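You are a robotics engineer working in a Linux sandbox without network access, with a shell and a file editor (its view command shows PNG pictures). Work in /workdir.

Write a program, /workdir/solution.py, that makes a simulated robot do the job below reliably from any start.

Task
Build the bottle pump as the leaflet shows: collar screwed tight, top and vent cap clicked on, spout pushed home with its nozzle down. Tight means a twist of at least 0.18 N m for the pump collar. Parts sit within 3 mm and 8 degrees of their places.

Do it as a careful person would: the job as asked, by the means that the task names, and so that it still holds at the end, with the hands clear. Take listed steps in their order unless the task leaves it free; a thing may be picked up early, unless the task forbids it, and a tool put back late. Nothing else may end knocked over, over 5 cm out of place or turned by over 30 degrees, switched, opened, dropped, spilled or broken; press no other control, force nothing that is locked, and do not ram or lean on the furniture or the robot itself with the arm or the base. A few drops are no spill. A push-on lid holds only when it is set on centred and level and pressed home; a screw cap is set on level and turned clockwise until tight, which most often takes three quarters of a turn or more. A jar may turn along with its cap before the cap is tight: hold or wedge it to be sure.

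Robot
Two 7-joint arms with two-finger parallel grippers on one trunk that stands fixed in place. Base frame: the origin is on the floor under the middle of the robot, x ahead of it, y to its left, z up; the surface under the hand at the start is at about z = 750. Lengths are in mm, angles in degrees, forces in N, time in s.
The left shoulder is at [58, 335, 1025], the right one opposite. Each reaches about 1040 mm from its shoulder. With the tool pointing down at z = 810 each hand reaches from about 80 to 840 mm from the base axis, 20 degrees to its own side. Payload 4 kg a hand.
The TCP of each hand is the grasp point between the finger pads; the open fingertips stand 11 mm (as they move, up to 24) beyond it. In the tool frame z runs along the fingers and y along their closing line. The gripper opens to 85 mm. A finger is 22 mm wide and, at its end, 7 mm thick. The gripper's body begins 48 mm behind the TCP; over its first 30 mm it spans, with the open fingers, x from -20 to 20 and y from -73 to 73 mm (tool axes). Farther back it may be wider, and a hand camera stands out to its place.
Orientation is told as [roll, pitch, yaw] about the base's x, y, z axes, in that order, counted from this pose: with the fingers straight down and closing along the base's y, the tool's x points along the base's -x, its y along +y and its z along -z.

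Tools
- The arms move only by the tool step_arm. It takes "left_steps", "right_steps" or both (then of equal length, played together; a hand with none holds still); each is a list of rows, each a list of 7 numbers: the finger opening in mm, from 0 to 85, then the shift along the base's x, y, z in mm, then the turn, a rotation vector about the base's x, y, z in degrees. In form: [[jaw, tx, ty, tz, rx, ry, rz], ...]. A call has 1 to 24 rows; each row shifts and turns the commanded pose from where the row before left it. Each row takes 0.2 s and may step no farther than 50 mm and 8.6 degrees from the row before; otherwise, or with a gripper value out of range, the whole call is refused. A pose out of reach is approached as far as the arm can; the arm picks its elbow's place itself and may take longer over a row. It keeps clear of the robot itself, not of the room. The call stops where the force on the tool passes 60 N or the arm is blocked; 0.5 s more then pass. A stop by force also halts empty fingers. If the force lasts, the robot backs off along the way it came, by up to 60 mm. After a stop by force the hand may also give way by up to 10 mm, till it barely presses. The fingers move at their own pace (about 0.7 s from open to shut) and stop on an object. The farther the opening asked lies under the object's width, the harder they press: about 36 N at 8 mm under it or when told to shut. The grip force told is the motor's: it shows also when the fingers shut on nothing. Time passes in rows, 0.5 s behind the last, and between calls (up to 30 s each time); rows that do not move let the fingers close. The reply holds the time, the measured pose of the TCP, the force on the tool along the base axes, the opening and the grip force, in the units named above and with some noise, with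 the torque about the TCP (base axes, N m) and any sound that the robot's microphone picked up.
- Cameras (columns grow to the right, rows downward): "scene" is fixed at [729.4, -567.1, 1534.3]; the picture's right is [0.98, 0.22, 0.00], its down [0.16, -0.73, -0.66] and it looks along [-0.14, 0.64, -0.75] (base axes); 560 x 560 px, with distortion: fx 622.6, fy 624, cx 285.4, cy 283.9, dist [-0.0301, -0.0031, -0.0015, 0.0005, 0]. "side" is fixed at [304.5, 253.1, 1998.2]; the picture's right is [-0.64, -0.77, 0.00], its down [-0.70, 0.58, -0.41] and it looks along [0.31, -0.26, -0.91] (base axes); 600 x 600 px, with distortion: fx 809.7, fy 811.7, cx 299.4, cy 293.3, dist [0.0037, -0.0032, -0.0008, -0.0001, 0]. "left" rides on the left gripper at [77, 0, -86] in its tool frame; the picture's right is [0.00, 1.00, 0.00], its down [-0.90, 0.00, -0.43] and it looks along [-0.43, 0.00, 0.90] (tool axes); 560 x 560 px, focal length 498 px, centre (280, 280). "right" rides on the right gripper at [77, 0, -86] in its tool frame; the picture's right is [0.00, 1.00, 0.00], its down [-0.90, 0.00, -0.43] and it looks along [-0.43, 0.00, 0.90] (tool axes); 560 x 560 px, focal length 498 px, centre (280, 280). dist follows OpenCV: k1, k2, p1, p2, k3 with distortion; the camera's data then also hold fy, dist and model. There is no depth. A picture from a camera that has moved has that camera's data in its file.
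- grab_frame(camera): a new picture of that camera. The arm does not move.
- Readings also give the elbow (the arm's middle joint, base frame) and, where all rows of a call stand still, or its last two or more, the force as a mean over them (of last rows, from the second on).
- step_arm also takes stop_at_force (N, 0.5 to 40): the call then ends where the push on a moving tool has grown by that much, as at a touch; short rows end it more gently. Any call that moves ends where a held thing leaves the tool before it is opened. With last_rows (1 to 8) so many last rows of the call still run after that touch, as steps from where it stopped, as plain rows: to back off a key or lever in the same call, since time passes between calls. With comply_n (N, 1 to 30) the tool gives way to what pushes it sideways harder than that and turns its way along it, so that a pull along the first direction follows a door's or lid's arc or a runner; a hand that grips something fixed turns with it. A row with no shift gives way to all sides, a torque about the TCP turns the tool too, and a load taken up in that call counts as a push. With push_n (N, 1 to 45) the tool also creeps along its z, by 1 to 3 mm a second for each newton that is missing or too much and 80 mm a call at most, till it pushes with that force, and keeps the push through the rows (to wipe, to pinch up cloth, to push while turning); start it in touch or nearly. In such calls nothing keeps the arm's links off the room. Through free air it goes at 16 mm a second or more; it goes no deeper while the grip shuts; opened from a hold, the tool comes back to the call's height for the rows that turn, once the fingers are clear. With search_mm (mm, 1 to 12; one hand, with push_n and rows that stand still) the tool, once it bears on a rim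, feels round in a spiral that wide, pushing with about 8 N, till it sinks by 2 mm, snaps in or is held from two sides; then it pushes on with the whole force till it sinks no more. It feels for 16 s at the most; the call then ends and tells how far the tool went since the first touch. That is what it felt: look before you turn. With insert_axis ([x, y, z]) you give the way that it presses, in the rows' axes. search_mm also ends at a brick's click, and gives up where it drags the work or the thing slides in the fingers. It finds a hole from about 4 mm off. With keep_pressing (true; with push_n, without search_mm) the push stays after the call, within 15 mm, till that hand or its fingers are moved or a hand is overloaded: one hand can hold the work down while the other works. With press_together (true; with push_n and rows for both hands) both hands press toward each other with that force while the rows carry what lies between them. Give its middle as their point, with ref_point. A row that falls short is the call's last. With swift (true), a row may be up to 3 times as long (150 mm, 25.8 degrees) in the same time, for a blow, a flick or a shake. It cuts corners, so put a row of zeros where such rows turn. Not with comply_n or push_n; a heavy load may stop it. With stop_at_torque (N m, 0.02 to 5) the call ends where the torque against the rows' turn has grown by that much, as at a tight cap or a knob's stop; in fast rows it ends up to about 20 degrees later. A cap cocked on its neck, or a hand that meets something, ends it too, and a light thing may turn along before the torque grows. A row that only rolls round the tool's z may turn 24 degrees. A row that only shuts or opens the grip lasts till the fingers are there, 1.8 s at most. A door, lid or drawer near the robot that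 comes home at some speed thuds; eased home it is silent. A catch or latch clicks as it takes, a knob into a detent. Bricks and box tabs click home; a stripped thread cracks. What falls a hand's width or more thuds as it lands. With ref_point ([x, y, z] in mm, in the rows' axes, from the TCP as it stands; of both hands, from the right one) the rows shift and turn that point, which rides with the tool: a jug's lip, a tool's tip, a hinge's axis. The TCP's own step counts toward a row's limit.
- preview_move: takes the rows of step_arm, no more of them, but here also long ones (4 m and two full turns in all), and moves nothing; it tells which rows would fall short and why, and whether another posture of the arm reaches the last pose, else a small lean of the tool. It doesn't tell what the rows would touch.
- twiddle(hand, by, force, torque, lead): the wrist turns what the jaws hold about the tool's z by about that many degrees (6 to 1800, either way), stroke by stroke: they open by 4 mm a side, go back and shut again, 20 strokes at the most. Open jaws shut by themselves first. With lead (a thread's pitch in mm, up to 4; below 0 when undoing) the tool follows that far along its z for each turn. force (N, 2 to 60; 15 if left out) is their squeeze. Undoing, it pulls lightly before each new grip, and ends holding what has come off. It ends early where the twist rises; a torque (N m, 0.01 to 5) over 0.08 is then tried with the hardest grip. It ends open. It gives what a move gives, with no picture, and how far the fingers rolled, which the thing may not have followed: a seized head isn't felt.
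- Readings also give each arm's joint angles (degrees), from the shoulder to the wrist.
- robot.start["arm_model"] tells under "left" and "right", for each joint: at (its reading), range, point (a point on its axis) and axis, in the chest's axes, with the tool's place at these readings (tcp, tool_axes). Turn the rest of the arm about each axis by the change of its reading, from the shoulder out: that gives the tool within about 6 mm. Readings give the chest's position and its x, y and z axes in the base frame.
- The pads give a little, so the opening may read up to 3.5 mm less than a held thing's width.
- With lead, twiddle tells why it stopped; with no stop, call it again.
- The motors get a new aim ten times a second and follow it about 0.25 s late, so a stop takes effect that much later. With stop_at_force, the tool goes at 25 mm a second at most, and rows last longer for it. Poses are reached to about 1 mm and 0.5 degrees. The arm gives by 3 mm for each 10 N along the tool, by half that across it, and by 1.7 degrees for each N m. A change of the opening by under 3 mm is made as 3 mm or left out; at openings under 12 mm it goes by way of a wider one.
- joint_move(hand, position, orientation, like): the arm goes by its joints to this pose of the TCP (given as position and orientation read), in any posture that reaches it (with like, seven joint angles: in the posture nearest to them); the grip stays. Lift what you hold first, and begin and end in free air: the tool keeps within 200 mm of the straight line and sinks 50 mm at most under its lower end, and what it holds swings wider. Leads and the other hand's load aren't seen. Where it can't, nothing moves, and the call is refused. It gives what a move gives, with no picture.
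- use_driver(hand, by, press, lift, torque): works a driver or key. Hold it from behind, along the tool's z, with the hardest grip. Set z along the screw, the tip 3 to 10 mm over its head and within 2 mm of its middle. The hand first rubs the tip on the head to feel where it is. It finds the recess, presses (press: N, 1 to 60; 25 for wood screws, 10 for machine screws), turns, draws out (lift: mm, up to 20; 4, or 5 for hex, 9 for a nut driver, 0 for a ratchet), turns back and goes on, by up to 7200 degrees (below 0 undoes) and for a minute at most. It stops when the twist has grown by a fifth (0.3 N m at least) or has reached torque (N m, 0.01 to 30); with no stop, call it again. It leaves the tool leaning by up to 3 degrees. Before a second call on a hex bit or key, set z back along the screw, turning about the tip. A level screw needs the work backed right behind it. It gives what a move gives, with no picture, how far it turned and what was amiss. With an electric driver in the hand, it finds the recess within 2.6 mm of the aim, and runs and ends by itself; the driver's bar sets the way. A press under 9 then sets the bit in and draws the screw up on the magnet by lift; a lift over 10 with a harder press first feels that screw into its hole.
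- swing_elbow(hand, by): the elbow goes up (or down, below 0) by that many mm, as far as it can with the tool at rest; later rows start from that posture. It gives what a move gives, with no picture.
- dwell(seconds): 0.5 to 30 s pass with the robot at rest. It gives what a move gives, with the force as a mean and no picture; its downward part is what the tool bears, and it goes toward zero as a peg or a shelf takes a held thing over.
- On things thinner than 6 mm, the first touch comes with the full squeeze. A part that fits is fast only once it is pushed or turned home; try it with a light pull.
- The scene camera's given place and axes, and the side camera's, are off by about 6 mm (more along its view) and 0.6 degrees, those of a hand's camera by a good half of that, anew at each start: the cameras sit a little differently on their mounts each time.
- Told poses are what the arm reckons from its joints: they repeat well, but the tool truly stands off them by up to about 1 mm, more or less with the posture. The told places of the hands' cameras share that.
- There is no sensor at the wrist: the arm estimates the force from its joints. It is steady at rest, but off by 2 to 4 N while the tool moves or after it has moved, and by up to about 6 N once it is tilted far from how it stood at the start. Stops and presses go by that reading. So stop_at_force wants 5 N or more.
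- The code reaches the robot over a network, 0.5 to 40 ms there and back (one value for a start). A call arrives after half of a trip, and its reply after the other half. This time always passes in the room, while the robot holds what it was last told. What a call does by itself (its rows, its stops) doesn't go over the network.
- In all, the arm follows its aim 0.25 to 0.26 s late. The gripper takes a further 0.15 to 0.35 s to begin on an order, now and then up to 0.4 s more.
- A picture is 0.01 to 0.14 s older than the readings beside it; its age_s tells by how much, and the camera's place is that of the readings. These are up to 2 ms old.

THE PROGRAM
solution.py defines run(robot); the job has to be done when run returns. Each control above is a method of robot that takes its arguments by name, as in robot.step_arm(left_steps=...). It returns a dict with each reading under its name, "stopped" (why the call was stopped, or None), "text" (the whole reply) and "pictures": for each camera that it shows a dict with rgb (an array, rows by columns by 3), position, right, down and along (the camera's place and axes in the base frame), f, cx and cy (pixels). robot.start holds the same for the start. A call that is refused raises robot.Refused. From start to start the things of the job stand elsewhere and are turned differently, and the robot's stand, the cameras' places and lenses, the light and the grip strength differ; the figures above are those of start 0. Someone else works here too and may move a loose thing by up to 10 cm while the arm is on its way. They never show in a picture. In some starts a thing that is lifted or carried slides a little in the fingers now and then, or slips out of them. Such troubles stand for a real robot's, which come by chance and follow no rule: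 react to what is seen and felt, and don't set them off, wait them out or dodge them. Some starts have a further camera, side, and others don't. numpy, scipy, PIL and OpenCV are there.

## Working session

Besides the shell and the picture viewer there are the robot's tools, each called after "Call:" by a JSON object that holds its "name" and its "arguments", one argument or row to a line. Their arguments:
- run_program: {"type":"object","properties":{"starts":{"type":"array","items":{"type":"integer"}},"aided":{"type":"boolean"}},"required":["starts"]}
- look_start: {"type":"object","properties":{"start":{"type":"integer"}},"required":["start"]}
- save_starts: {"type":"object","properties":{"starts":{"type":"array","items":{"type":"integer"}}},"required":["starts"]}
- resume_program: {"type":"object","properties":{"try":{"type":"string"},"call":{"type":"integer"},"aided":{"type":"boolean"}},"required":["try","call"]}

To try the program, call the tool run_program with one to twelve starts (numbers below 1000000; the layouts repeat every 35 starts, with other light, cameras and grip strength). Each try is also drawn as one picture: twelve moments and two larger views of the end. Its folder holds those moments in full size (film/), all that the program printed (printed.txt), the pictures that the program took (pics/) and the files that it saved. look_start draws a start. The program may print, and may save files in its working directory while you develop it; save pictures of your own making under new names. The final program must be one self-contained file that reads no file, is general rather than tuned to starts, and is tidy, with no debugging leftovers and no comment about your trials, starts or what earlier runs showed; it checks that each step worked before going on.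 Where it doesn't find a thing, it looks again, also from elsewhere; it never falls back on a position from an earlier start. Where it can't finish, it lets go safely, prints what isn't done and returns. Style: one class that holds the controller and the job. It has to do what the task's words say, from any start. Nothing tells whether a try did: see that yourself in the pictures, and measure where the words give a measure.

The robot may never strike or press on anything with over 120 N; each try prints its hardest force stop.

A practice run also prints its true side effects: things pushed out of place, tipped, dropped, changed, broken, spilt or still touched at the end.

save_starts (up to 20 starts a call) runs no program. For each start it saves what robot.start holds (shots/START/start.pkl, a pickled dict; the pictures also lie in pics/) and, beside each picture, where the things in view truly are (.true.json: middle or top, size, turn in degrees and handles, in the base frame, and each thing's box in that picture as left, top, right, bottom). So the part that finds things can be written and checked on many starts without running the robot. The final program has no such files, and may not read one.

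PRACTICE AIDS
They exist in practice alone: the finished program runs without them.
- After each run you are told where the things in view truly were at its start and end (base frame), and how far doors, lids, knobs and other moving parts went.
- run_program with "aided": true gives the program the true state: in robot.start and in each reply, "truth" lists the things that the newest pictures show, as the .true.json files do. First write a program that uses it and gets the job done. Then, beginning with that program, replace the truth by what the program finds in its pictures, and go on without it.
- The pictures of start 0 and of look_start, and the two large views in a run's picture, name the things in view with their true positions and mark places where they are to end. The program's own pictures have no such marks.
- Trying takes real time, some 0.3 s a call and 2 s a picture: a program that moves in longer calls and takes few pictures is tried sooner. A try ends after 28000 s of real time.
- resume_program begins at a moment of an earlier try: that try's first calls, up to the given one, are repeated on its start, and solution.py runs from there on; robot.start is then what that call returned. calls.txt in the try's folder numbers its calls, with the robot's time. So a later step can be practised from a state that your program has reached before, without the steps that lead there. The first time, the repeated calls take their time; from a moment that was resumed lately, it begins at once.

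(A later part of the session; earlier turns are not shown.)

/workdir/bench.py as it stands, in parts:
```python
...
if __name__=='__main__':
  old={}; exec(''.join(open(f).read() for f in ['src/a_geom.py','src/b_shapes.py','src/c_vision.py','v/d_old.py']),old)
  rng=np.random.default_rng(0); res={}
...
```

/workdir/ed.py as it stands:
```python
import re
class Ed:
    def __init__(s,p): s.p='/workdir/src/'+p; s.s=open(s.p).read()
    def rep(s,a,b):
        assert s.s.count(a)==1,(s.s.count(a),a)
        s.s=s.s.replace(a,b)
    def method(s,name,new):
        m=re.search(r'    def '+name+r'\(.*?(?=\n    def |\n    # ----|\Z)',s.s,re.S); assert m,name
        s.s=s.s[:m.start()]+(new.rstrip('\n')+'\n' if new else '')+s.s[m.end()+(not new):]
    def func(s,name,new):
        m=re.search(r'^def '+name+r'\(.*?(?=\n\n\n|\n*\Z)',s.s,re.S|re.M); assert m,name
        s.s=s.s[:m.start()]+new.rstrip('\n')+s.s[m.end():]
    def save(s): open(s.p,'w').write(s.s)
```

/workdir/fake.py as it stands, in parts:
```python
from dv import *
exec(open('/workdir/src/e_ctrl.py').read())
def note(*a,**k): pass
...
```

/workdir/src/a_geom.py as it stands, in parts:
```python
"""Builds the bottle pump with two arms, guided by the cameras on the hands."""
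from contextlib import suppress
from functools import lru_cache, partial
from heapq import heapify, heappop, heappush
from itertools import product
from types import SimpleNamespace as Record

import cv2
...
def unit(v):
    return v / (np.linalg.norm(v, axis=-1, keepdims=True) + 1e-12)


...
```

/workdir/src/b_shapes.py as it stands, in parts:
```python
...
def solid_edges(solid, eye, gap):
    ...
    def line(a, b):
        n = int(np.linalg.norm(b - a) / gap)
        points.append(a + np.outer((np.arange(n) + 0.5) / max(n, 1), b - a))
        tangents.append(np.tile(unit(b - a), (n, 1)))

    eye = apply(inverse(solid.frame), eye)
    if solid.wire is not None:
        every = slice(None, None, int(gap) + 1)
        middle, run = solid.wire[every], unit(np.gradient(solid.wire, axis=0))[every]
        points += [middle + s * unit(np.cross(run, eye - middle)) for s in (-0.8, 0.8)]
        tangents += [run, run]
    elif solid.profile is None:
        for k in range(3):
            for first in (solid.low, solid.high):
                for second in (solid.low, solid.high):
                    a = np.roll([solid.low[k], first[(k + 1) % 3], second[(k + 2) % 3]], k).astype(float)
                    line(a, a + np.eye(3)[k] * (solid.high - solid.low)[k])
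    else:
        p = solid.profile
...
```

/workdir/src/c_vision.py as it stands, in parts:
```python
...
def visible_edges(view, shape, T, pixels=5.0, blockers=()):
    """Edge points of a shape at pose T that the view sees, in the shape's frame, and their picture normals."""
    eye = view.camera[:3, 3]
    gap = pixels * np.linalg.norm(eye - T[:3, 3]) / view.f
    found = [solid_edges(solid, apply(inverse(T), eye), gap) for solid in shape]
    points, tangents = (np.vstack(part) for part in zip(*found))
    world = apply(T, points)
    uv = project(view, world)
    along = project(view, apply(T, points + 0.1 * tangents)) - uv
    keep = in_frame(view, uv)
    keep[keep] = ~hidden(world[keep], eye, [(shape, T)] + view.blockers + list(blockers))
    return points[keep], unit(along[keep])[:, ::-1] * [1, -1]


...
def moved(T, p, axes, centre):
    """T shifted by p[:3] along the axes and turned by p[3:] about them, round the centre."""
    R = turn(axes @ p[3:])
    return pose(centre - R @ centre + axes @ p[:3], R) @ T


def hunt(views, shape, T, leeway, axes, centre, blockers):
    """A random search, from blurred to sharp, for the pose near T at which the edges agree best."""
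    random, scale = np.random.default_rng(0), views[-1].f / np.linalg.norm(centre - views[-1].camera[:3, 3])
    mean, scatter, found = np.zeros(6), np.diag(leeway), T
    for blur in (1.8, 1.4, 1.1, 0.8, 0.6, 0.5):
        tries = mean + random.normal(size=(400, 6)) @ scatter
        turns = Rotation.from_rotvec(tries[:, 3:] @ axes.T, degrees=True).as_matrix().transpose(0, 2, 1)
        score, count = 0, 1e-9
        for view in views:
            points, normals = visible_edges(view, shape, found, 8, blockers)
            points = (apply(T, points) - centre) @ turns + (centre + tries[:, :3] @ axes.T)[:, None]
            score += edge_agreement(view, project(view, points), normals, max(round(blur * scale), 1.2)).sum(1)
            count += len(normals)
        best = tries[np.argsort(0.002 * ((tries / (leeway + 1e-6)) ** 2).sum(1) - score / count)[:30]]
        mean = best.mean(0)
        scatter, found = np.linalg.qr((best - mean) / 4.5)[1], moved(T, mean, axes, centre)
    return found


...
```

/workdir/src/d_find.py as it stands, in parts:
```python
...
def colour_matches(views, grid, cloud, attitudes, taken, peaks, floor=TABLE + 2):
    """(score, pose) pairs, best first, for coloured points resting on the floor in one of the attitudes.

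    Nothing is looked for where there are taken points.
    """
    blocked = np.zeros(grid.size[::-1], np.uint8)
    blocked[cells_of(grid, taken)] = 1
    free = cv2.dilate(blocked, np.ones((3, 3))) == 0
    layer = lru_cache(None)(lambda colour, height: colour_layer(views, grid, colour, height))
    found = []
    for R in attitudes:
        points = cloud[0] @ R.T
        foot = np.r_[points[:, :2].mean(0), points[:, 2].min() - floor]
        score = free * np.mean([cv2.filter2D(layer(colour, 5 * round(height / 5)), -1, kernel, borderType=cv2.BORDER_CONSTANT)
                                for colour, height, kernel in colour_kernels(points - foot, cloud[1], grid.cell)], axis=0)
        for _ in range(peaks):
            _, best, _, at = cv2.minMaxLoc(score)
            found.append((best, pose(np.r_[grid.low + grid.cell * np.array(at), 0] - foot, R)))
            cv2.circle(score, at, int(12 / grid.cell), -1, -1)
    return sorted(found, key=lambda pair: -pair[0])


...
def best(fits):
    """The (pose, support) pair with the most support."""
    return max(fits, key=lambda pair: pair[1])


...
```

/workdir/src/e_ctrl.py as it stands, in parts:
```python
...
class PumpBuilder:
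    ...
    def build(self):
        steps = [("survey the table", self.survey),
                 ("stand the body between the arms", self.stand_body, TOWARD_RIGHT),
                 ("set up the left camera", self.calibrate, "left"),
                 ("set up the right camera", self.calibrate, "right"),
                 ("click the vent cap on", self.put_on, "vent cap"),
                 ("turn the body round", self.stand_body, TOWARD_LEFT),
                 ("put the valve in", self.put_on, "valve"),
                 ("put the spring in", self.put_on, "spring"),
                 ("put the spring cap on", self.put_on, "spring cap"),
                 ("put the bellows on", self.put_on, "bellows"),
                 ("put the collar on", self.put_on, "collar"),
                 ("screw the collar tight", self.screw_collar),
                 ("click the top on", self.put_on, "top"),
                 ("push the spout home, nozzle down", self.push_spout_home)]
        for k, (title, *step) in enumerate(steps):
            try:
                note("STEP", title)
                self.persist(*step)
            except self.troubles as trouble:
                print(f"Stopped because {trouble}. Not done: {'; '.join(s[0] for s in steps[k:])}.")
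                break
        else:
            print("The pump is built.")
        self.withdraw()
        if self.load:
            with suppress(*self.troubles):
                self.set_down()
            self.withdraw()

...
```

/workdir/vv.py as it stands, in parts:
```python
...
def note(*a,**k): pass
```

```bash
cd /workdir && cat > e.py <<'E'
from ed import *
e=Ed('c_vision.py')
e.rep('''        best = tries[np.argsort(0.002 * ((tries / (leeway + 1e-6)) ** 2).sum(1) - score / count)[:30]]
        mean = best.mean(0)
        scatter, found = np.linalg.qr((best - mean) / 4.5)[1], moved(T, mean, axes, centre)
''','''        elite = tries[np.argsort(0.002 * ((tries / (leeway + 1e-6)) ** 2).sum(1) - score / count)[:30]]
        mean = elite.mean(0)
        scatter, found = np.linalg.qr((elite - mean) / 4.5)[1], moved(T, mean, axes, centre)
''')
e.rep("(np.vstack(part) for part in zip(*found))","(np.vstack(arrays) for arrays in zip(*found))")
e.save()
e=Ed('b_shapes.py')
e.rep('''        middle, run = solid.wire[every], unit(np.gradient(solid.wire, axis=0))[every]
        points += [middle + s * unit(np.cross(run, eye - middle)) for s in (-0.8, 0.8)]
''','''        core, run = solid.wire[every], unit(np.gradient(solid.wire, axis=0))[every]
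        points += [core + s * unit(np.cross(run, eye - core)) for s in (-0.8, 0.8)]
''')
e.save()
e=Ed('d_find.py')
e.rep('''            _, best, _, at = cv2.minMaxLoc(score)
            found.append((best, ''','''            _, peak, _, at = cv2.minMaxLoc(score)
            found.append((peak, ''')
e.save()
e=Ed('e_ctrl.py')
e.rep("for k, (title, *step) in enumerate(steps):","for k, (_, *step) in enumerate(steps):")
e.rep('note("STEP", title)','note("STEP", steps[k][0])')
e.rep("{'; '.join(s[0] for s in steps[k:])}","{'; '.join(title for title, *_ in steps[k:])}")
e.save()
e=Ed('a_geom.py')
e.rep('''"""Builds the bottle pump with two arms, guided by the cameras on the hands."""
''','''"""Builds the bottle pump with two arms, guided by the cameras on the hands.

Parts are found by colour and placed by fitting the edges of their shapes to the pictures. The body is stood between
the arms, and the other parts go on in the leaflet's order; the right hand steadies the pump wherever force is needed.
Poses are 4 x 4 matrices in the base frame; lengths are in mm and angles in degrees.
"""
''')
e.save()
E
python3 e.py; grep -n '.\{126,\}' src/*.py | grep -v '^[^ ]*: *note(' | sed 's/^src.//; s/_[a-z]*.py//' | awk -F: '{printf "%s:%s ", $1,$2}'; echo; grep -h '.\{126,\}' src/*.py | grep -v '^ *note(' | wc -l;  grep -h '.\{131,\}' src/*.py | grep -v '^ *note('
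```

```text
b:145 c:71 c:161 d:3 d:51 d:52 d:97 d:228 d:347 d:353 d:357 d:372 e:175 e:193 e:205 e:207 e:240 e:261 e:325 e:331 e:396 e:408 e:421 e:444 e:445 e:461 e:466 e:537 e:552 e:647 e:683 e:726 e:830 e:873 
34
    "valve": [turned([(0, 0), (5.62, 0), (7, 1.4), (7, 11.4), (4.9, 11.4), (4.9, 20.2), (7, 20.2), (7, 31), (6.05, 32), (0, 32)], "green")],
    return (m[..., 0] * (normals[:, 0] ** 2 - normals[:, 1] ** 2) + m[..., 1] * 2 * normals[:, 0] * normals[:, 1]) * in_frame(view, uv)
        gaps = [project(view, apply(T, mark) + np.r_[p[3:], 0] - view.camera[:3, :3] @ p[:3]) - uv for view, uv in zip(views, seen)]
                for pair in candidates(views, grid, name, attitudes(name, tilt), taken, extras=extras, either_end=name in TWO_ENDED)), key=rank)
    """(cost, tool pose) of shut fingers beside a part, the tool's x toward free room; a part that could roll goes along its axis."""
        gaps = np.array([walls.query((points + way * far)[:, :2], distance_upper_bound=20)[0] for far in (12, 24, 36)]).clip(0, 20)
            yield 40 * (gaps < 2).mean() + 5 - gaps[-1].min() / 4 + 8 * rolling + height / 3 - way[0], grip_pose(tips, tool_axes(yaw), 0)
    return [pose(start[:3, 3] + shift * k, turn(tilt * k) @ start[:3, :3] @ turn(Z * twist * k)) for k in np.linspace(0, 1, n + 1)]
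                self.call("joint_move", hand=hand, position=self.parked(hand)[:3, 3].tolist(), orientation=[0, 0, 180], like=EASY_JOINTS)
        queue = [(cost + self.strain(hand, T) + 2 * alike(hand, T, self.unlucky), k, None) for k, (cost, hand, T) in enumerate(options)]
        goals = [camera_pose(eye, swing(-Z, (x + ahead, y, TABLE) - eye) @ tool_axes(180 - 90 * SIDE[hand], 25.5), 0) for eye in eyes]
            merit, T = find_part(self.survey_views, make_grid(*WORKSPACE, 2.5), name, attitudes(name), taken_by(self.places, name))
        (T, support), slid = (best_fit([before], [1.5, 1, slide, 0.3, 0.3, 1], [1.5, 1, slide, 1, 1 if name == "spring" else 4, 1])
                            for aside, down, swivel in product((-12, 0, 12), (2, 10, 18), (-36, -18, 0, 18, 36))], [4, 1, 4, 1, 8, 1])
        options = [(cost, hand, T @ pose(R=turn(Z * twist))) for cost, T in pushes(name, self.places[name], self.cloud_without(name))
                around = [self.raised(hand, [camera_pose(centre, tool_axes(yaw, lean), distance)])[0] for yaw in range(0, 360, 30)]
            ways += [(abs(pitch) / 3, turn(Z * yaw) @ pitched(held, pitch)) for yaw in (75, 105, 255, 285) for pitch in (90, -90, 180)]
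        """Pushes the carried part toward its place, where it may stay even if the fingers lose it; returns the stop and its pose."""
        felt = [self.state[hand + "_moment"][2] + np.cross(self.tool(hand)[:3, 3] - self.places["body"][:3, 3], self.force(hand))[2] / 1000
        fits = [fit([view], SHAPES["spout"], body @ spout @ pose(R=turn(X * roll)), [4, 0.5, 0.5, 12, 2, 1.5], body[:3, :3], (20, 0, 0), pump)
                               if self.can_play(hand, steps_through([self.tool(hand), self.on_spout(side * lean)]))), 0) for side in (-1, 1))
```

```bash
cd /workdir && grep -n '.\{131,\}' src/*.py | grep -v 'note(' | cut -c1-220; cat final.py
```

```text
src/b_shapes.py:145:    "valve": [turned([(0, 0), (5.62, 0), (7, 1.4), (7, 11.4), (4.9, 11.4), (4.9, 20.2), (7, 20.2), (7, 31), (6.05, 32), (0, 32)], "green")],
src/c_vision.py:71:    return (m[..., 0] * (normals[:, 0] ** 2 - normals[:, 1] ** 2) + m[..., 1] * 2 * normals[:, 0] * normals[:, 1]) * in_frame(view, uv)
src/c_vision.py:161:        gaps = [project(view, apply(T, mark) + np.r_[p[3:], 0] - view.camera[:3, :3] @ p[:3]) - uv for view, uv in zip(views, seen)]
src/d_find.py:228:                for pair in candidates(views, grid, name, attitudes(name, tilt), taken, extras=extras, either_end=name in TWO_ENDED)), key=rank)
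src/d_find.py:347:    """(cost, tool pose) of shut fingers beside a part, the tool's x toward free room; a part that could roll goes along its axis."""
src/d_find.py:353:        gaps = np.array([walls.query((points + way * far)[:, :2], distance_upper_bound=20)[0] for far in (12, 24, 36)]).clip(0, 20)
src/d_find.py:357:            yield 40 * (gaps < 2).mean() + 5 - gaps[-1].min() / 4 + 8 * rolling + height / 3 - way[0], grip_pose(tips, tool_axes(yaw), 0)
src/d_find.py:372:    return [pose(start[:3, 3] + shift * k, turn(tilt * k) @ start[:3, :3] @ turn(Z * twist * k)) for k in np.linspace(0, 1, n + 1)]
src/e_ctrl.py:175:                self.call("joint_move", hand=hand, position=self.parked(hand)[:3, 3].tolist(), orientation=[0, 0, 180], like=EASY_JOINTS)
src/e_ctrl.py:207:        queue = [(cost + self.strain(hand, T) + 2 * alike(hand, T, self.unlucky), k, None) for k, (cost, hand, T) in enumerate(options)]
src/e_ctrl.py:240:        goals = [camera_pose(eye, swing(-Z, (x + ahead, y, TABLE) - eye) @ tool_axes(180 - 90 * SIDE[hand], 25.5), 0) for eye in eyes]
src/e_ctrl.py:261:            merit, T = find_part(self.survey_views, make_grid(*WORKSPACE, 2.5), name, attitudes(name), taken_by(self.places, name))
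src/e_ctrl.py:325:        (T, support), slid = (best_fit([before], [1.5, 1, slide, 0.3, 0.3, 1], [1.5, 1, slide, 1, 1 if name == "spring" else 4, 1])
src/e_ctrl.py:331:                            for aside, down, swivel in product((-12, 0, 12), (2, 10, 18), (-36, -18, 0, 18, 36))], [4, 1, 4, 1, 8, 1])
src/e_ctrl.py:408:        options = [(cost, hand, T @ pose(R=turn(Z * twist))) for cost, T in pushes(name, self.places[name], self.cloud_without(name))
src/e_ctrl.py:461:                around = [self.raised(hand, [camera_pose(centre, tool_axes(yaw, lean), distance)])[0] for yaw in range(0, 360, 30)]
src/e_ctrl.py:552:            ways += [(abs(pitch) / 3, turn(Z * yaw) @ pitched(held, pitch)) for yaw in (75, 105, 255, 285) for pitch in (90, -90, 180)]
src/e_ctrl.py:647:        """Pushes the carried part toward its place, where it may stay even if the fingers lose it; returns the stop and its pose."""
src/e_ctrl.py:726:        felt = [self.state[hand + "_moment"][2] + np.cross(self.tool(hand)[:3, 3] - self.places["body"][:3, 3], self.force(hand))[2] / 1000
src/e_ctrl.py:830:        fits = [fit([view], SHAPES["spout"], body @ spout @ pose(R=turn(X * roll)), [4, 0.5, 0.5, 12, 2, 1.5], body[:3, :3], (20, 0, 0), pump)
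src/e_ctrl.py:873:                               if self.can_play(hand, steps_through([self.tool(hand), self.on_spout(side * lean)]))), 0) for side in (-1, 1))
import glob,re,ast
parts=[''.join(l for l in open(f) if not re.match(r'\s*note\(',l)).strip('\n') for f in sorted(glob.glob('/workdir/src/*.py'))]
s='\n\n\n'.join(parts)+'\n'
open('/workdir/solution.py','w').write(s)
t=ast.parse(s)
loads={n.id for n in ast.walk(t) if isinstance(n,ast.Name) and isinstance(n.ctx,ast.Load)}
attrs={n.attr for n in ast.walk(t) if isinstance(n,ast.Attribute) and isinstance(n.ctx,ast.Load)}
for n in t.body:
    names=[]
    if isinstance(n,(ast.FunctionDef,ast.ClassDef)): names=[n.name]
    if isinstance(n,ast.Assign): names=[x.id for x in ast.walk(n) if isinstance(x,ast.Name) and isinstance(x.ctx,ast.Store) and x.id.isupper()]
    if isinstance(n,(ast.Import,ast.ImportFrom)): names=[a.asname or a.name for a in n.names]
    for x in names:
        if x not in loads and x!='run': print('unused',x)
    if isinstance(n,ast.ClassDef):
        for m in n.body:
            if isinstance(m,ast.FunctionDef) and m.name not in attrs and m.name!='__init__': print('unused method',m.name)
for f in ast.walk(t):
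    if isinstance(f,ast.FunctionDef):
        st={n.id for n in ast.walk(f) if isinstance(n,ast.Name) and isinstance(n.ctx,ast.Store)}|{a.arg for a in f.args.args}
        ld={n.id for n in ast.walk(f) if isinstance(n,ast.Name) and isinstance(n.ctx,ast.Load)}
        if st-ld-{'_','self'}: print('unused local',f.name,st-ld-{'_','self'})
print('unused attrs',{n.attr for n in ast.walk(t) if isinstance(n,ast.Attribute) and isinstance(n.ctx,ast.Store)}-attrs)
print(len(s.splitlines()),'lines; longest',sorted(map(len,s.splitlines()))[-12:], 'over 130:',sum(len(l)>130 for l in s.splitlines()))
```

```bash
cd /workdir && cp -r src src_bak10 && python3 final.py && sed -n 1,420p solution.py
```

```text
unused attrs set()
1760 lines; longest [134, 134, 135, 135, 136, 137, 137, 139, 140, 141, 142, 144] over 130: 21
"""Builds the bottle pump with two arms, guided by the cameras on the hands.

Parts are found by colour and placed by fitting the edges of their shapes to the pictures. The body is stood between
the arms, and the other parts go on in the leaflet's order; the right hand steadies the pump wherever force is needed.
Poses are 4 x 4 matrices in the base frame; lengths are in mm and angles in degrees.
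"""
from contextlib import suppress
from functools import lru_cache, partial
from heapq import heapify, heappop, heappush
from itertools import product
from types import SimpleNamespace as Record

import cv2
import numpy as np
from scipy.optimize import least_squares
from scipy.spatial import KDTree
from scipy.spatial.transform import Rotation

X, Y, Z = np.eye(3)
DOWN = np.diag([-1.0, 1.0, -1.0])
TABLE = 750.2
WORKSPACE = ((200, -550), (1000, 650))


# ------------------------------------------------------------------ geometry

def unit(v):
    return v / (np.linalg.norm(v, axis=-1, keepdims=True) + 1e-12)


def turn(vector):
    """Rotation matrix of a rotation vector in degrees."""
    return cv2.Rodrigues(np.radians(np.asarray(vector, float)))[0]


def turn_of(R):
    return Rotation.from_matrix(R).as_rotvec(degrees=True)


def angle(a, b):
    return np.degrees(np.arccos(np.clip(unit(a) @ unit(b), -1, 1)))


def swing(a, b):
    """The least rotation that takes direction a to direction b."""
    return turn(unit(np.cross(a, b)) * angle(a, b))


def bearing(v):
    return np.degrees(np.arctan2(v[1], v[0]))


def wrap(degrees):
    return (degrees + 180) % 360 - 180


def pose(t=(0, 0, 0), R=np.eye(3)):
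    T = np.eye(4)
    T[:3, :3], T[:3, 3] = R, t
    return T


def inverse(T):
    return pose(-T[:3, :3].T @ T[:3, 3], T[:3, :3].T)


def apply(T, points):
    return np.asarray(points, float) @ T[:3, :3].T + T[:3, 3]


def shifted(T, by):
    return pose(T[:3, 3] + by, T[:3, :3])


def upright(T):
    """The pose stood straight on the table."""
    return pose(np.r_[T[:2, 3], TABLE], turn(Z * bearing(T[:3, 0])))


def tool_axes(yaw, lean=0.0, roll=0.0):
    """Fingers down and the camera toward -x, then rolled, leaned about the closing line and yawed."""
    return turn(Z * yaw) @ turn(Y * lean) @ turn(X * roll) @ DOWN


def fingertip(opening):
    """How far the fingertips stand beyond the TCP; the fingers swing on 57 mm links."""
    return np.sqrt(57.15 ** 2 - (opening / 2 - 5) ** 2) - 32.6


# -------------------------------------------------------------------- shapes
# A shape is a list of solids (turned profiles and boxes), each with its own frame and colour.

CELL = 0.2


def turned(profile, colour, frame=pose(), ends=True):
    """Solid of revolution about z; the closed (r, z) profile runs counter-clockwise."""
    p = np.array(profile, float)
    low = np.array([0, p[:, 1].min() - 1])
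    size = ((p.max(0) + 1 - low) / CELL).astype(int) + 2
    grid = np.zeros(size[::-1], np.uint8)
    cv2.fillPoly(grid, [np.round((p - low) / CELL * 16).astype(np.int32)], 1, shift=4)
    grid = cv2.erode(grid, np.ones((3, 3), np.uint8)).astype(bool)
    return Record(profile=p, low=low, grid=grid, colour=colour, frame=frame, ends=ends, wire=None)


def rod(radius, z0, z1, colour, frame=pose(), ends=True):
    return turned([(0, z0), (radius, z0), (radius, z1), (0, z1)], colour, frame, ends)


def box(low, high, colour, frame=pose()):
    return Record(profile=None, low=np.minimum(low, high), high=np.maximum(low, high), colour=colour, frame=frame, wire=None)


def coil():
    """The spring: a tube to the fingers, seven turns of wire to the eye."""
    solid = turned([(12.5, 0), (14.2, 0), (14.2, 40), (12.5, 40)], "wire")
    t = np.linspace(0, 7, 421)
    solid.wire = np.c_[13.05 * np.cos(2 * np.pi * t), 13.05 * np.sin(2 * np.pi * t),
                       np.interp(t, [0, 1, 6, 7], [0.8, 2.4, 37.6, 39.2])]
    solid.grid[:] = False
    return solid


def contains(solid, points):
    q = apply(inverse(solid.frame), points)
    if solid.profile is None:
        return np.all((q > solid.low + CELL) & (q < solid.high - CELL), axis=-1)
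    rows, cols = solid.grid.shape
    i = np.clip((q[..., 2] - solid.low[1]) / CELL + 0.5, 0, rows - 1).astype(int)
    j = np.minimum(np.hypot(q[..., 0], q[..., 1]) / CELL + 0.5, cols - 1).astype(int)
    return solid.grid[i, j]


def solid_edges(solid, eye, gap):
    """Points and tangents on the outlines and sharp creases that a solid shows to the eye."""
    points, tangents = [np.zeros((0, 3))], [np.zeros((0, 3))]

    def line(a, b):
        n = int(np.linalg.norm(b - a) / gap)
        points.append(a + np.outer((np.arange(n) + 0.5) / max(n, 1), b - a))
        tangents.append(np.tile(unit(b - a), (n, 1)))

    eye = apply(inverse(solid.frame), eye)
    if solid.wire is not None:
        every = slice(None, None, int(gap) + 1)
        core, run = solid.wire[every], unit(np.gradient(solid.wire, axis=0))[every]
        points += [core + s * unit(np.cross(run, eye - core)) for s in (-0.8, 0.8)]
        tangents += [run, run]
    elif solid.profile is None:
        for k in range(3):
            for first in (solid.low, solid.high):
                for second in (solid.low, solid.high):
                    a = np.roll([solid.low[k], first[(k + 1) % 3], second[(k + 2) % 3]], k).astype(float)
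                    line(a, a + np.eye(3)[k] * (solid.high - solid.low)[k])
    else:
        p = solid.profile
        run = unit(np.roll(p, -1, 0) - p)
        normal = np.c_[run[:, 1], -run[:, 0]]
        rho, phi = np.hypot(eye[0], eye[1]) + 1e-9, np.arctan2(eye[1], eye[0])
        for k, (r, z) in enumerate(p):
            if r == 0:
                continue
            if solid.ends:
                th = np.linspace(0, 2 * np.pi, int(2 * np.pi * r / gap) + 6, endpoint=False)
                before, after = (n[0] * (rho * np.cos(th - phi) - r) + n[1] * (eye[2] - z) > 0
                                 for n in (normal[k - 1], normal[k]))
                th = th[(before != after) | (before & after & (run[k - 1] @ run[k] < 0.72))]
                points.append(np.c_[r * np.cos(th), r * np.sin(th), np.full(len(th), z)])
                tangents.append(np.c_[-np.sin(th), np.cos(th), np.zeros(len(th))])
            if normal[k, 0] > 0.1:
                c = (r - normal[k, 1] * (eye[2] - z) / normal[k, 0]) / rho
                if abs(c) < 1:
                    for th in (phi + np.arccos(c), phi - np.arccos(c)):
                        line(*(np.array([a * np.cos(th), a * np.sin(th), b]) for a, b in (p[k], p[(k + 1) % len(p)])))
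    return apply(solid.frame, np.vstack(points)), np.vstack(tangents) @ solid.frame[:3, :3].T


def solid_points(solid, gap):
    """Points all over the surface of a solid."""
    if solid.profile is None:
        spans = [np.linspace(a, b, int((b - a) / gap) + 2) for a, b in zip(solid.low, solid.high)]
        return apply(solid.frame, np.stack(np.meshgrid(*spans), -1).reshape(-1, 3))
    rings = []
    for a, b in zip(solid.profile, np.roll(solid.profile, -1, 0)):
        for r, z in np.linspace(a, b, int(np.linalg.norm(b - a) / gap) + 1, endpoint=False):
            th = np.linspace(0, 2 * np.pi, int(2 * np.pi * r / gap) + 1, endpoint=False)
            rings.append(np.c_[r * np.cos(th), r * np.sin(th), np.full(len(th), z)])
    return apply(solid.frame, np.vstack(rings))


def painted_points(shape, gap=2.0):
    """Surface points of a shape, and their colours."""
    clouds = [solid_points(solid, gap) for solid in shape]
    return np.vstack(clouds), np.repeat([solid.colour for solid in shape], [len(c) for c in clouds])


@lru_cache(None)
def surface(name, gap=2.0):
    return painted_points(SHAPES[name], gap)


@lru_cache(None)
def finger_shape(opening):
    """The two pads first, then boxes round the fingers and knuckles behind them."""
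    a, tip = opening / 2, fingertip(opening)
    return [box((-w, s * (a + y0), tip - z0), (w, s * (a + y1), tip - z1), "dark")
            for w, y0, y1, z0, z1 in ((11, 0, 7.5, 37.5, 0), (8, 7, 15, 40, 5), (14, 2, 24, 48, 35), (20, 2, 45, 75, 42))
            for s in (-1, 1)]


def spout_shape():
    """The plug's end is the origin; the tube runs along x and the nozzle points along -z."""
    along_x = pose(R=turn(Y * 90))
    bend = [np.array([91 + 11.5 * np.sin(a), 0, 11.5 * (np.cos(a) - 1)]) for a in np.radians([0, 30, 60, 90])]
    return ([rod(5.9, 0, 91, "white", along_x), rod(9, 25, 31, "blue", along_x),
             turned([(0, -34), (5.5, -34), (7.5, -29), (7.5, -19.5), (0, -19.5)], "blue", pose((102.5, 0, 0))),
             rod(5.9, -20, -11.5, "white", pose((102.5, 0, 0)), False)]
            + [rod(5.9, -1, np.linalg.norm(b - a) + 1, "white", pose(a, swing(Z, b - a)), False)
               for a, b in zip(bend, bend[1:])])


OUTLET = pose((50.1, 0, 58))
TRAY_FLOOR = 4.8
PEG = np.array([-44.0, 0.0, 58.0])
SHAPES = {
    "body": [turned([(0, 40), (25, 40), (25, 92), (22.4, 92), (21.4, 91), (21.4, 78), (11, 78), (11, 88), (8.4, 88),
                     (7.4, 87), (7.4, 66), (0, 66)], "white"),
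             turned([(0, 0), (35.9, 0), (33, 30), (25, 40), (0, 40)], "blue"),
             turned([(6.4, -27), (9.4, -27), (9.4, 0), (8.2, 0), (6.4, -1.8)], "white", OUTLET @ pose(R=turn(Y * 90))),
             box((-52.4, -8.6, 46.6), (-22, 8.6, 57.6), "white"),
             rod(4, 0, 7, "white", pose(PEG))],
    "vent cap": [turned([(0, 9), (4.2, 9), (4.2, 0), (7.9, 0), (7.9, 16), (6.5, 18), (0, 18)], "orange")],
    "valve": [turned([(0, 0), (5.62, 0), (7, 1.4), (7, 11.4), (4.9, 11.4), (4.9, 20.2), (7, 20.2), (7, 31), (6.05, 32), (0, 32)], "green")],
    "spring": [coil()],
    "spring cap": [turned([(0, 0), (9.8, 0), (11.3, 1.5), (11.3, 6), (15, 6), (15, 14.2), (13.5, 16), (0, 16)], "dark")],
    "bellows": [turned([(0, 48), (17, 48), (17, 0), (21, 0), (21, 6), (24.5, 6), (24.5, 9), (20.5, 9), (21, 49),
                        (20, 50), (8, 50), (8, 56.8), (6.8, 58), (0, 58)], "white")],
    "collar": [turned([(25.5, 0), (29, 0), (29, 16.6), (27.6, 18), (22.3, 18), (22.3, 15), (25.5, 15)], "blue")],
    "top": [turned([(0, 8), (8.2, 8), (8.2, 1.2), (9.4, 0), (26, 0), (26, 16), (24.9, 19), (22.2, 22.5), (12, 23.5),
                    (0, 24)], "blue")],
    "spout": spout_shape(),
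    "tray": [box((-260, -120, 0), (260, 120, TRAY_FLOOR), "grey")]
            + [box((-246, s * 117, 0), (246, s * 120, 9.7), "grey") for s in (-1, 1)]
            + [box((s * 257, -106, 0), (s * 260, 106, 9.7), "grey") for s in (-1, 1)]
            + [box((x - 3.5, 59.5, 0), (x + 3.5, 83, 45.7), "grey") for x in (-207, -140)]
            + [turned([(7.3, 0), (11.5, 0), (11.5, 17), (7.3, 17)], "grey", pose((-205, -75, 0)))],
    "leaflet": [box((-210, 0, 0), (210, 1, 328), "white", pose(R=turn(X * -36)))],
}


# -------------------------------------------------------------------- vision

def make_view(picture, mount, tool, opening):
    """A hand camera's picture with its pose (corrected by mount), edge maps and the fingers in front of it."""
    told = pose(picture["position"], np.array([picture["right"], picture["down"], picture["along"]]).T)
    image = cv2.GaussianBlur(picture["rgb"].astype(np.float32), (0, 0), 0.7)
    image *= 100 / max(np.median(image), 10)
    return Record(image=image, camera=told @ mount, f=picture["f"], centre=np.array([picture["cx"], picture["cy"]]) - 0.5,
                  tool=tool, blockers=[(finger_shape(round(opening, 1)), tool)], maps={})


def project(view, points):
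    q = (points - view.camera[:3, 3]) @ view.camera[:3, :3]
    return view.centre + view.f * q[..., :2] / np.maximum(q[..., 2:], 1)


def in_frame(view, uv, margin=3):
    return np.all((uv > margin) & (uv < np.array(view.image.shape[1::-1]) - 1 - margin), axis=-1)


def sample(image, uv):
    flat = uv.reshape(-1, 2).astype(np.float32)
    n = len(flat)
    flat = np.vstack([flat, np.zeros((-n % 1024 + 1024, 2), np.float32)]).reshape(-1, 1024, 2)
    out = cv2.remap(image, flat, None, cv2.INTER_LINEAR, borderMode=cv2.BORDER_REPLICATE)
    return out.reshape(-1, *image.shape[2:])[:n].reshape(*uv.shape[:-1], *image.shape[2:])


def hidden(points, eye, blockers):
    """Which points have one of the (shape, pose) blockers between them and the eye."""
    steps = np.r_[np.arange(0.6, 6, 0.6), np.arange(6, 100, 1.5)]
    rays = points[:, None] + unit(eye - points)[:, None] * steps[:, None]
    result = np.zeros(len(points), bool)
    for shape, T in blockers:
        local = apply(inverse(T), rays)
        for solid in shape:
            result |= contains(solid, local).any(1)
    return result


def visible_edges(view, shape, T, pixels=5.0, blockers=()):
    """Edge points of a shape at pose T that the view sees, in the shape's frame, and their picture normals."""
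    eye = view.camera[:3, 3]
    gap = pixels * np.linalg.norm(eye - T[:3, 3]) / view.f
    found = [solid_edges(solid, apply(inverse(T), eye), gap) for solid in shape]
    points, tangents = (np.vstack(arrays) for arrays in zip(*found))
    world = apply(T, points)
    uv = project(view, world)
    along = project(view, apply(T, points + 0.1 * tangents)) - uv
    keep = in_frame(view, uv)
    keep[keep] = ~hidden(world[keep], eye, [(shape, T)] + view.blockers + list(blockers))
    return points[keep], unit(along[keep])[:, ::-1] * [1, -1]


def edge_map(view, blur):
    """Colour structure tensor of the picture, relative to the local brightness."""
    if blur not in view.maps:
        level = np.log(cv2.GaussianBlur(view.image, (0, 0), 0.8) + 12)
        gx, gy = (cv2.Sobel(level, cv2.CV_32F, *d, scale=1 / 8) for d in ((1, 0), (0, 1)))
        tensor = np.dstack([(gx * gx).sum(2), (gx * gy).sum(2), (gy * gy).sum(2)])
        size = np.sqrt(tensor[..., 0] + tensor[..., 2])
        floor = max(3 * np.median(size), 0.02)
        tensor /= (size ** 2 + floor ** 2)[..., None]
        view.maps[blur] = cv2.GaussianBlur(np.dstack([tensor[..., 0] - tensor[..., 2], 2 * tensor[..., 1]]), (0, 0), blur)
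    return view.maps[blur]


def edge_agreement(view, uv, normals, blur):
    """From -1 to 1: how clearly the picture has edges at these places, lying across these normals."""
    m = sample(edge_map(view, blur), uv)
    return (m[..., 0] * (normals[:, 0] ** 2 - normals[:, 1] ** 2) + m[..., 1] * 2 * normals[:, 0] * normals[:, 1]) * in_frame(view, uv)


def moved(T, p, axes, centre):
    """T shifted by p[:3] along the axes and turned by p[3:] about them, round the centre."""
    R = turn(axes @ p[3:])
    return pose(centre - R @ centre + axes @ p[:3], R) @ T


def hunt(views, shape, T, leeway, axes, centre, blockers):
    """A random search, from blurred to sharp, for the pose near T at which the edges agree best."""
    random, scale = np.random.default_rng(0), views[-1].f / np.linalg.norm(centre - views[-1].camera[:3, 3])
    mean, scatter, found = np.zeros(6), np.diag(leeway), T
    for blur in (1.8, 1.4, 1.1, 0.8, 0.6, 0.5):
        tries = mean + random.normal(size=(400, 6)) @ scatter
        turns = Rotation.from_rotvec(tries[:, 3:] @ axes.T, degrees=True).as_matrix().transpose(0, 2, 1)
        score, count = 0, 1e-9
        for view in views:
            points, normals = visible_edges(view, shape, found, 8, blockers)
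            points = (apply(T, points) - centre) @ turns + (centre + tries[:, :3] @ axes.T)[:, None]
            score += edge_agreement(view, project(view, points), normals, max(round(blur * scale), 1.2)).sum(1)
            count += len(normals)
        elite = tries[np.argsort(0.002 * ((tries / (leeway + 1e-6)) ** 2).sum(1) - score / count)[:30]]
        mean = elite.mean(0)
        scatter, found = np.linalg.qr((elite - mean) / 4.5)[1], moved(T, mean, axes, centre)
    return found


def nearest_edges(view, uv, normals, reach):
    """For each place: the offset along its normal to the likeliest edge, and how strong that is (0 to 1)."""
    offsets = np.arange(-reach - 1, reach + 1.01, 0.5)
    lines = uv[:, None] + normals[:, None] * offsets[:, None]
    side = normals[:, None, ::-1] * [1, -1]
    profile = sum(sample(view.image, lines + k * side) for k in (-1.5, 0, 1.5)) / 3
    slope = np.linalg.norm(profile[:, 2:] - profile[:, :-2], axis=2) / (profile.mean((1, 2))[:, None] + 15)
    a, b, c = slope[:, :-2], slope[:, 1:-1], slope[:, 2:]
    strength = b ** 2 / (b ** 2 + 0.05 ** 2) * (b >= a) * (b > c)
    k = np.argmax(strength * np.sqrt(b) * np.exp(-0.5 * (offsets[2:-2] / (0.7 * reach)) ** 2), axis=1)
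    a, b, c, strength = (v[np.arange(len(uv)), k] for v in (a, b, c, strength))
    return offsets[2:-2][k] + 0.25 * np.clip((a - c) / np.minimum(a - 2 * b + c, -1e-9), -1, 1), strength


def adjust(groups, spread, reaches=(5, 4, 3, 2, 2)):
    """Robust least squares of model edges against picture edges.

    Each group is (view, shape, place, blockers); place(p) gives the shape's pose for parameters p, which
    have the prior spreads given. Returns p and the share of the model's edges that the pictures bear out.
    """
    spread = np.maximum(np.asarray(spread, float), 1e-6)
    p, support = np.zeros(len(spread)), 0.0
    for reach in reaches:
        rows, gaps, strengths = [], [], []
        for view, shape, place, blockers in groups:
            points, normals = visible_edges(view, shape, place(p), blockers=blockers)
            uv = project(view, apply(place(p), points))
            gap, strength = nearest_edges(view, uv, normals, reach)
            rows.append(np.stack([((project(view, apply(place(p + 0.01 * e), points)) - uv) * normals).sum(1) / 0.01
                                  for e in np.eye(len(p))], 1))
            gaps.append(gap)
            strengths.append(strength)
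        J, gap, strength = np.vstack(rows), np.concatenate(gaps), np.concatenate(strengths)
        if len(gap) < 12:
            return p, 0.0
        step = np.zeros(len(p))
        for scale in (reach, reach / 2, reach / 3, reach / 3):
            weight = 0.5 * strength / (1 + ((gap - J @ step) / scale) ** 2) ** 2
            step = np.linalg.solve(J.T * weight @ J + np.diag(spread ** -2), J.T * weight @ gap - p / spread ** 2)
        p = p + step
        support = np.mean(strength * np.exp(-0.5 * (gap - J @ step) ** 2))
    return p, support


def fit(views, shape, T, leeway, axes=np.eye(3), pivot=(0, 0, 0), blockers=()):
    """The pose near T that suits the pictures best, and their support for it.

    leeway: the likely shifts along the axes (mm) and turns about them (degrees); pivot: in the shape's frame.
    """
    leeway = np.array(leeway, float)
    T = hunt(views, shape, T, leeway, axes, apply(T, pivot), blockers)
    place = partial(moved, T, axes=axes, centre=apply(T, pivot))
    p, support = adjust([(view, shape, place, blockers) for view in views], np.minimum(leeway, 5))
    return place(p), support


def fit_mount(views, shape, T):
    """The correction of the camera's mount, the shape's pose and the support, from views of it standing near T."""
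    told, mark = [view.camera for view in views], Z * 70
    seen = [project(view, apply(fit([view], shape, T, [7, 7, 4, 0, 0, 3])[0], mark)) for view in views]

    def misfit(p):
        gaps = [project(view, apply(T, mark) + np.r_[p[3:], 0] - view.camera[:3, :3] @ p[:3]) - uv for view, uv in zip(views, seen)]
        return np.r_[np.concatenate(gaps) / 2, p / 5]

    p = least_squares(misfit, np.zeros(5), loss="soft_l1").x
    mount, T = pose(p[:3]), shifted(T, np.r_[p[3:], 0])
    for reach in (7, 5, 4, 3, 2, 2):
        def place(p, view, k):
            shown = pose(T[:3, 3] + p[6:9] + p[10 + 3 * k:13 + 3 * k], turn(Z * p[9]) @ T[:3, :3])
            return view.camera @ inverse(pose(p[:3], turn(p[3:6]))) @ inverse(view.camera) @ shown
```

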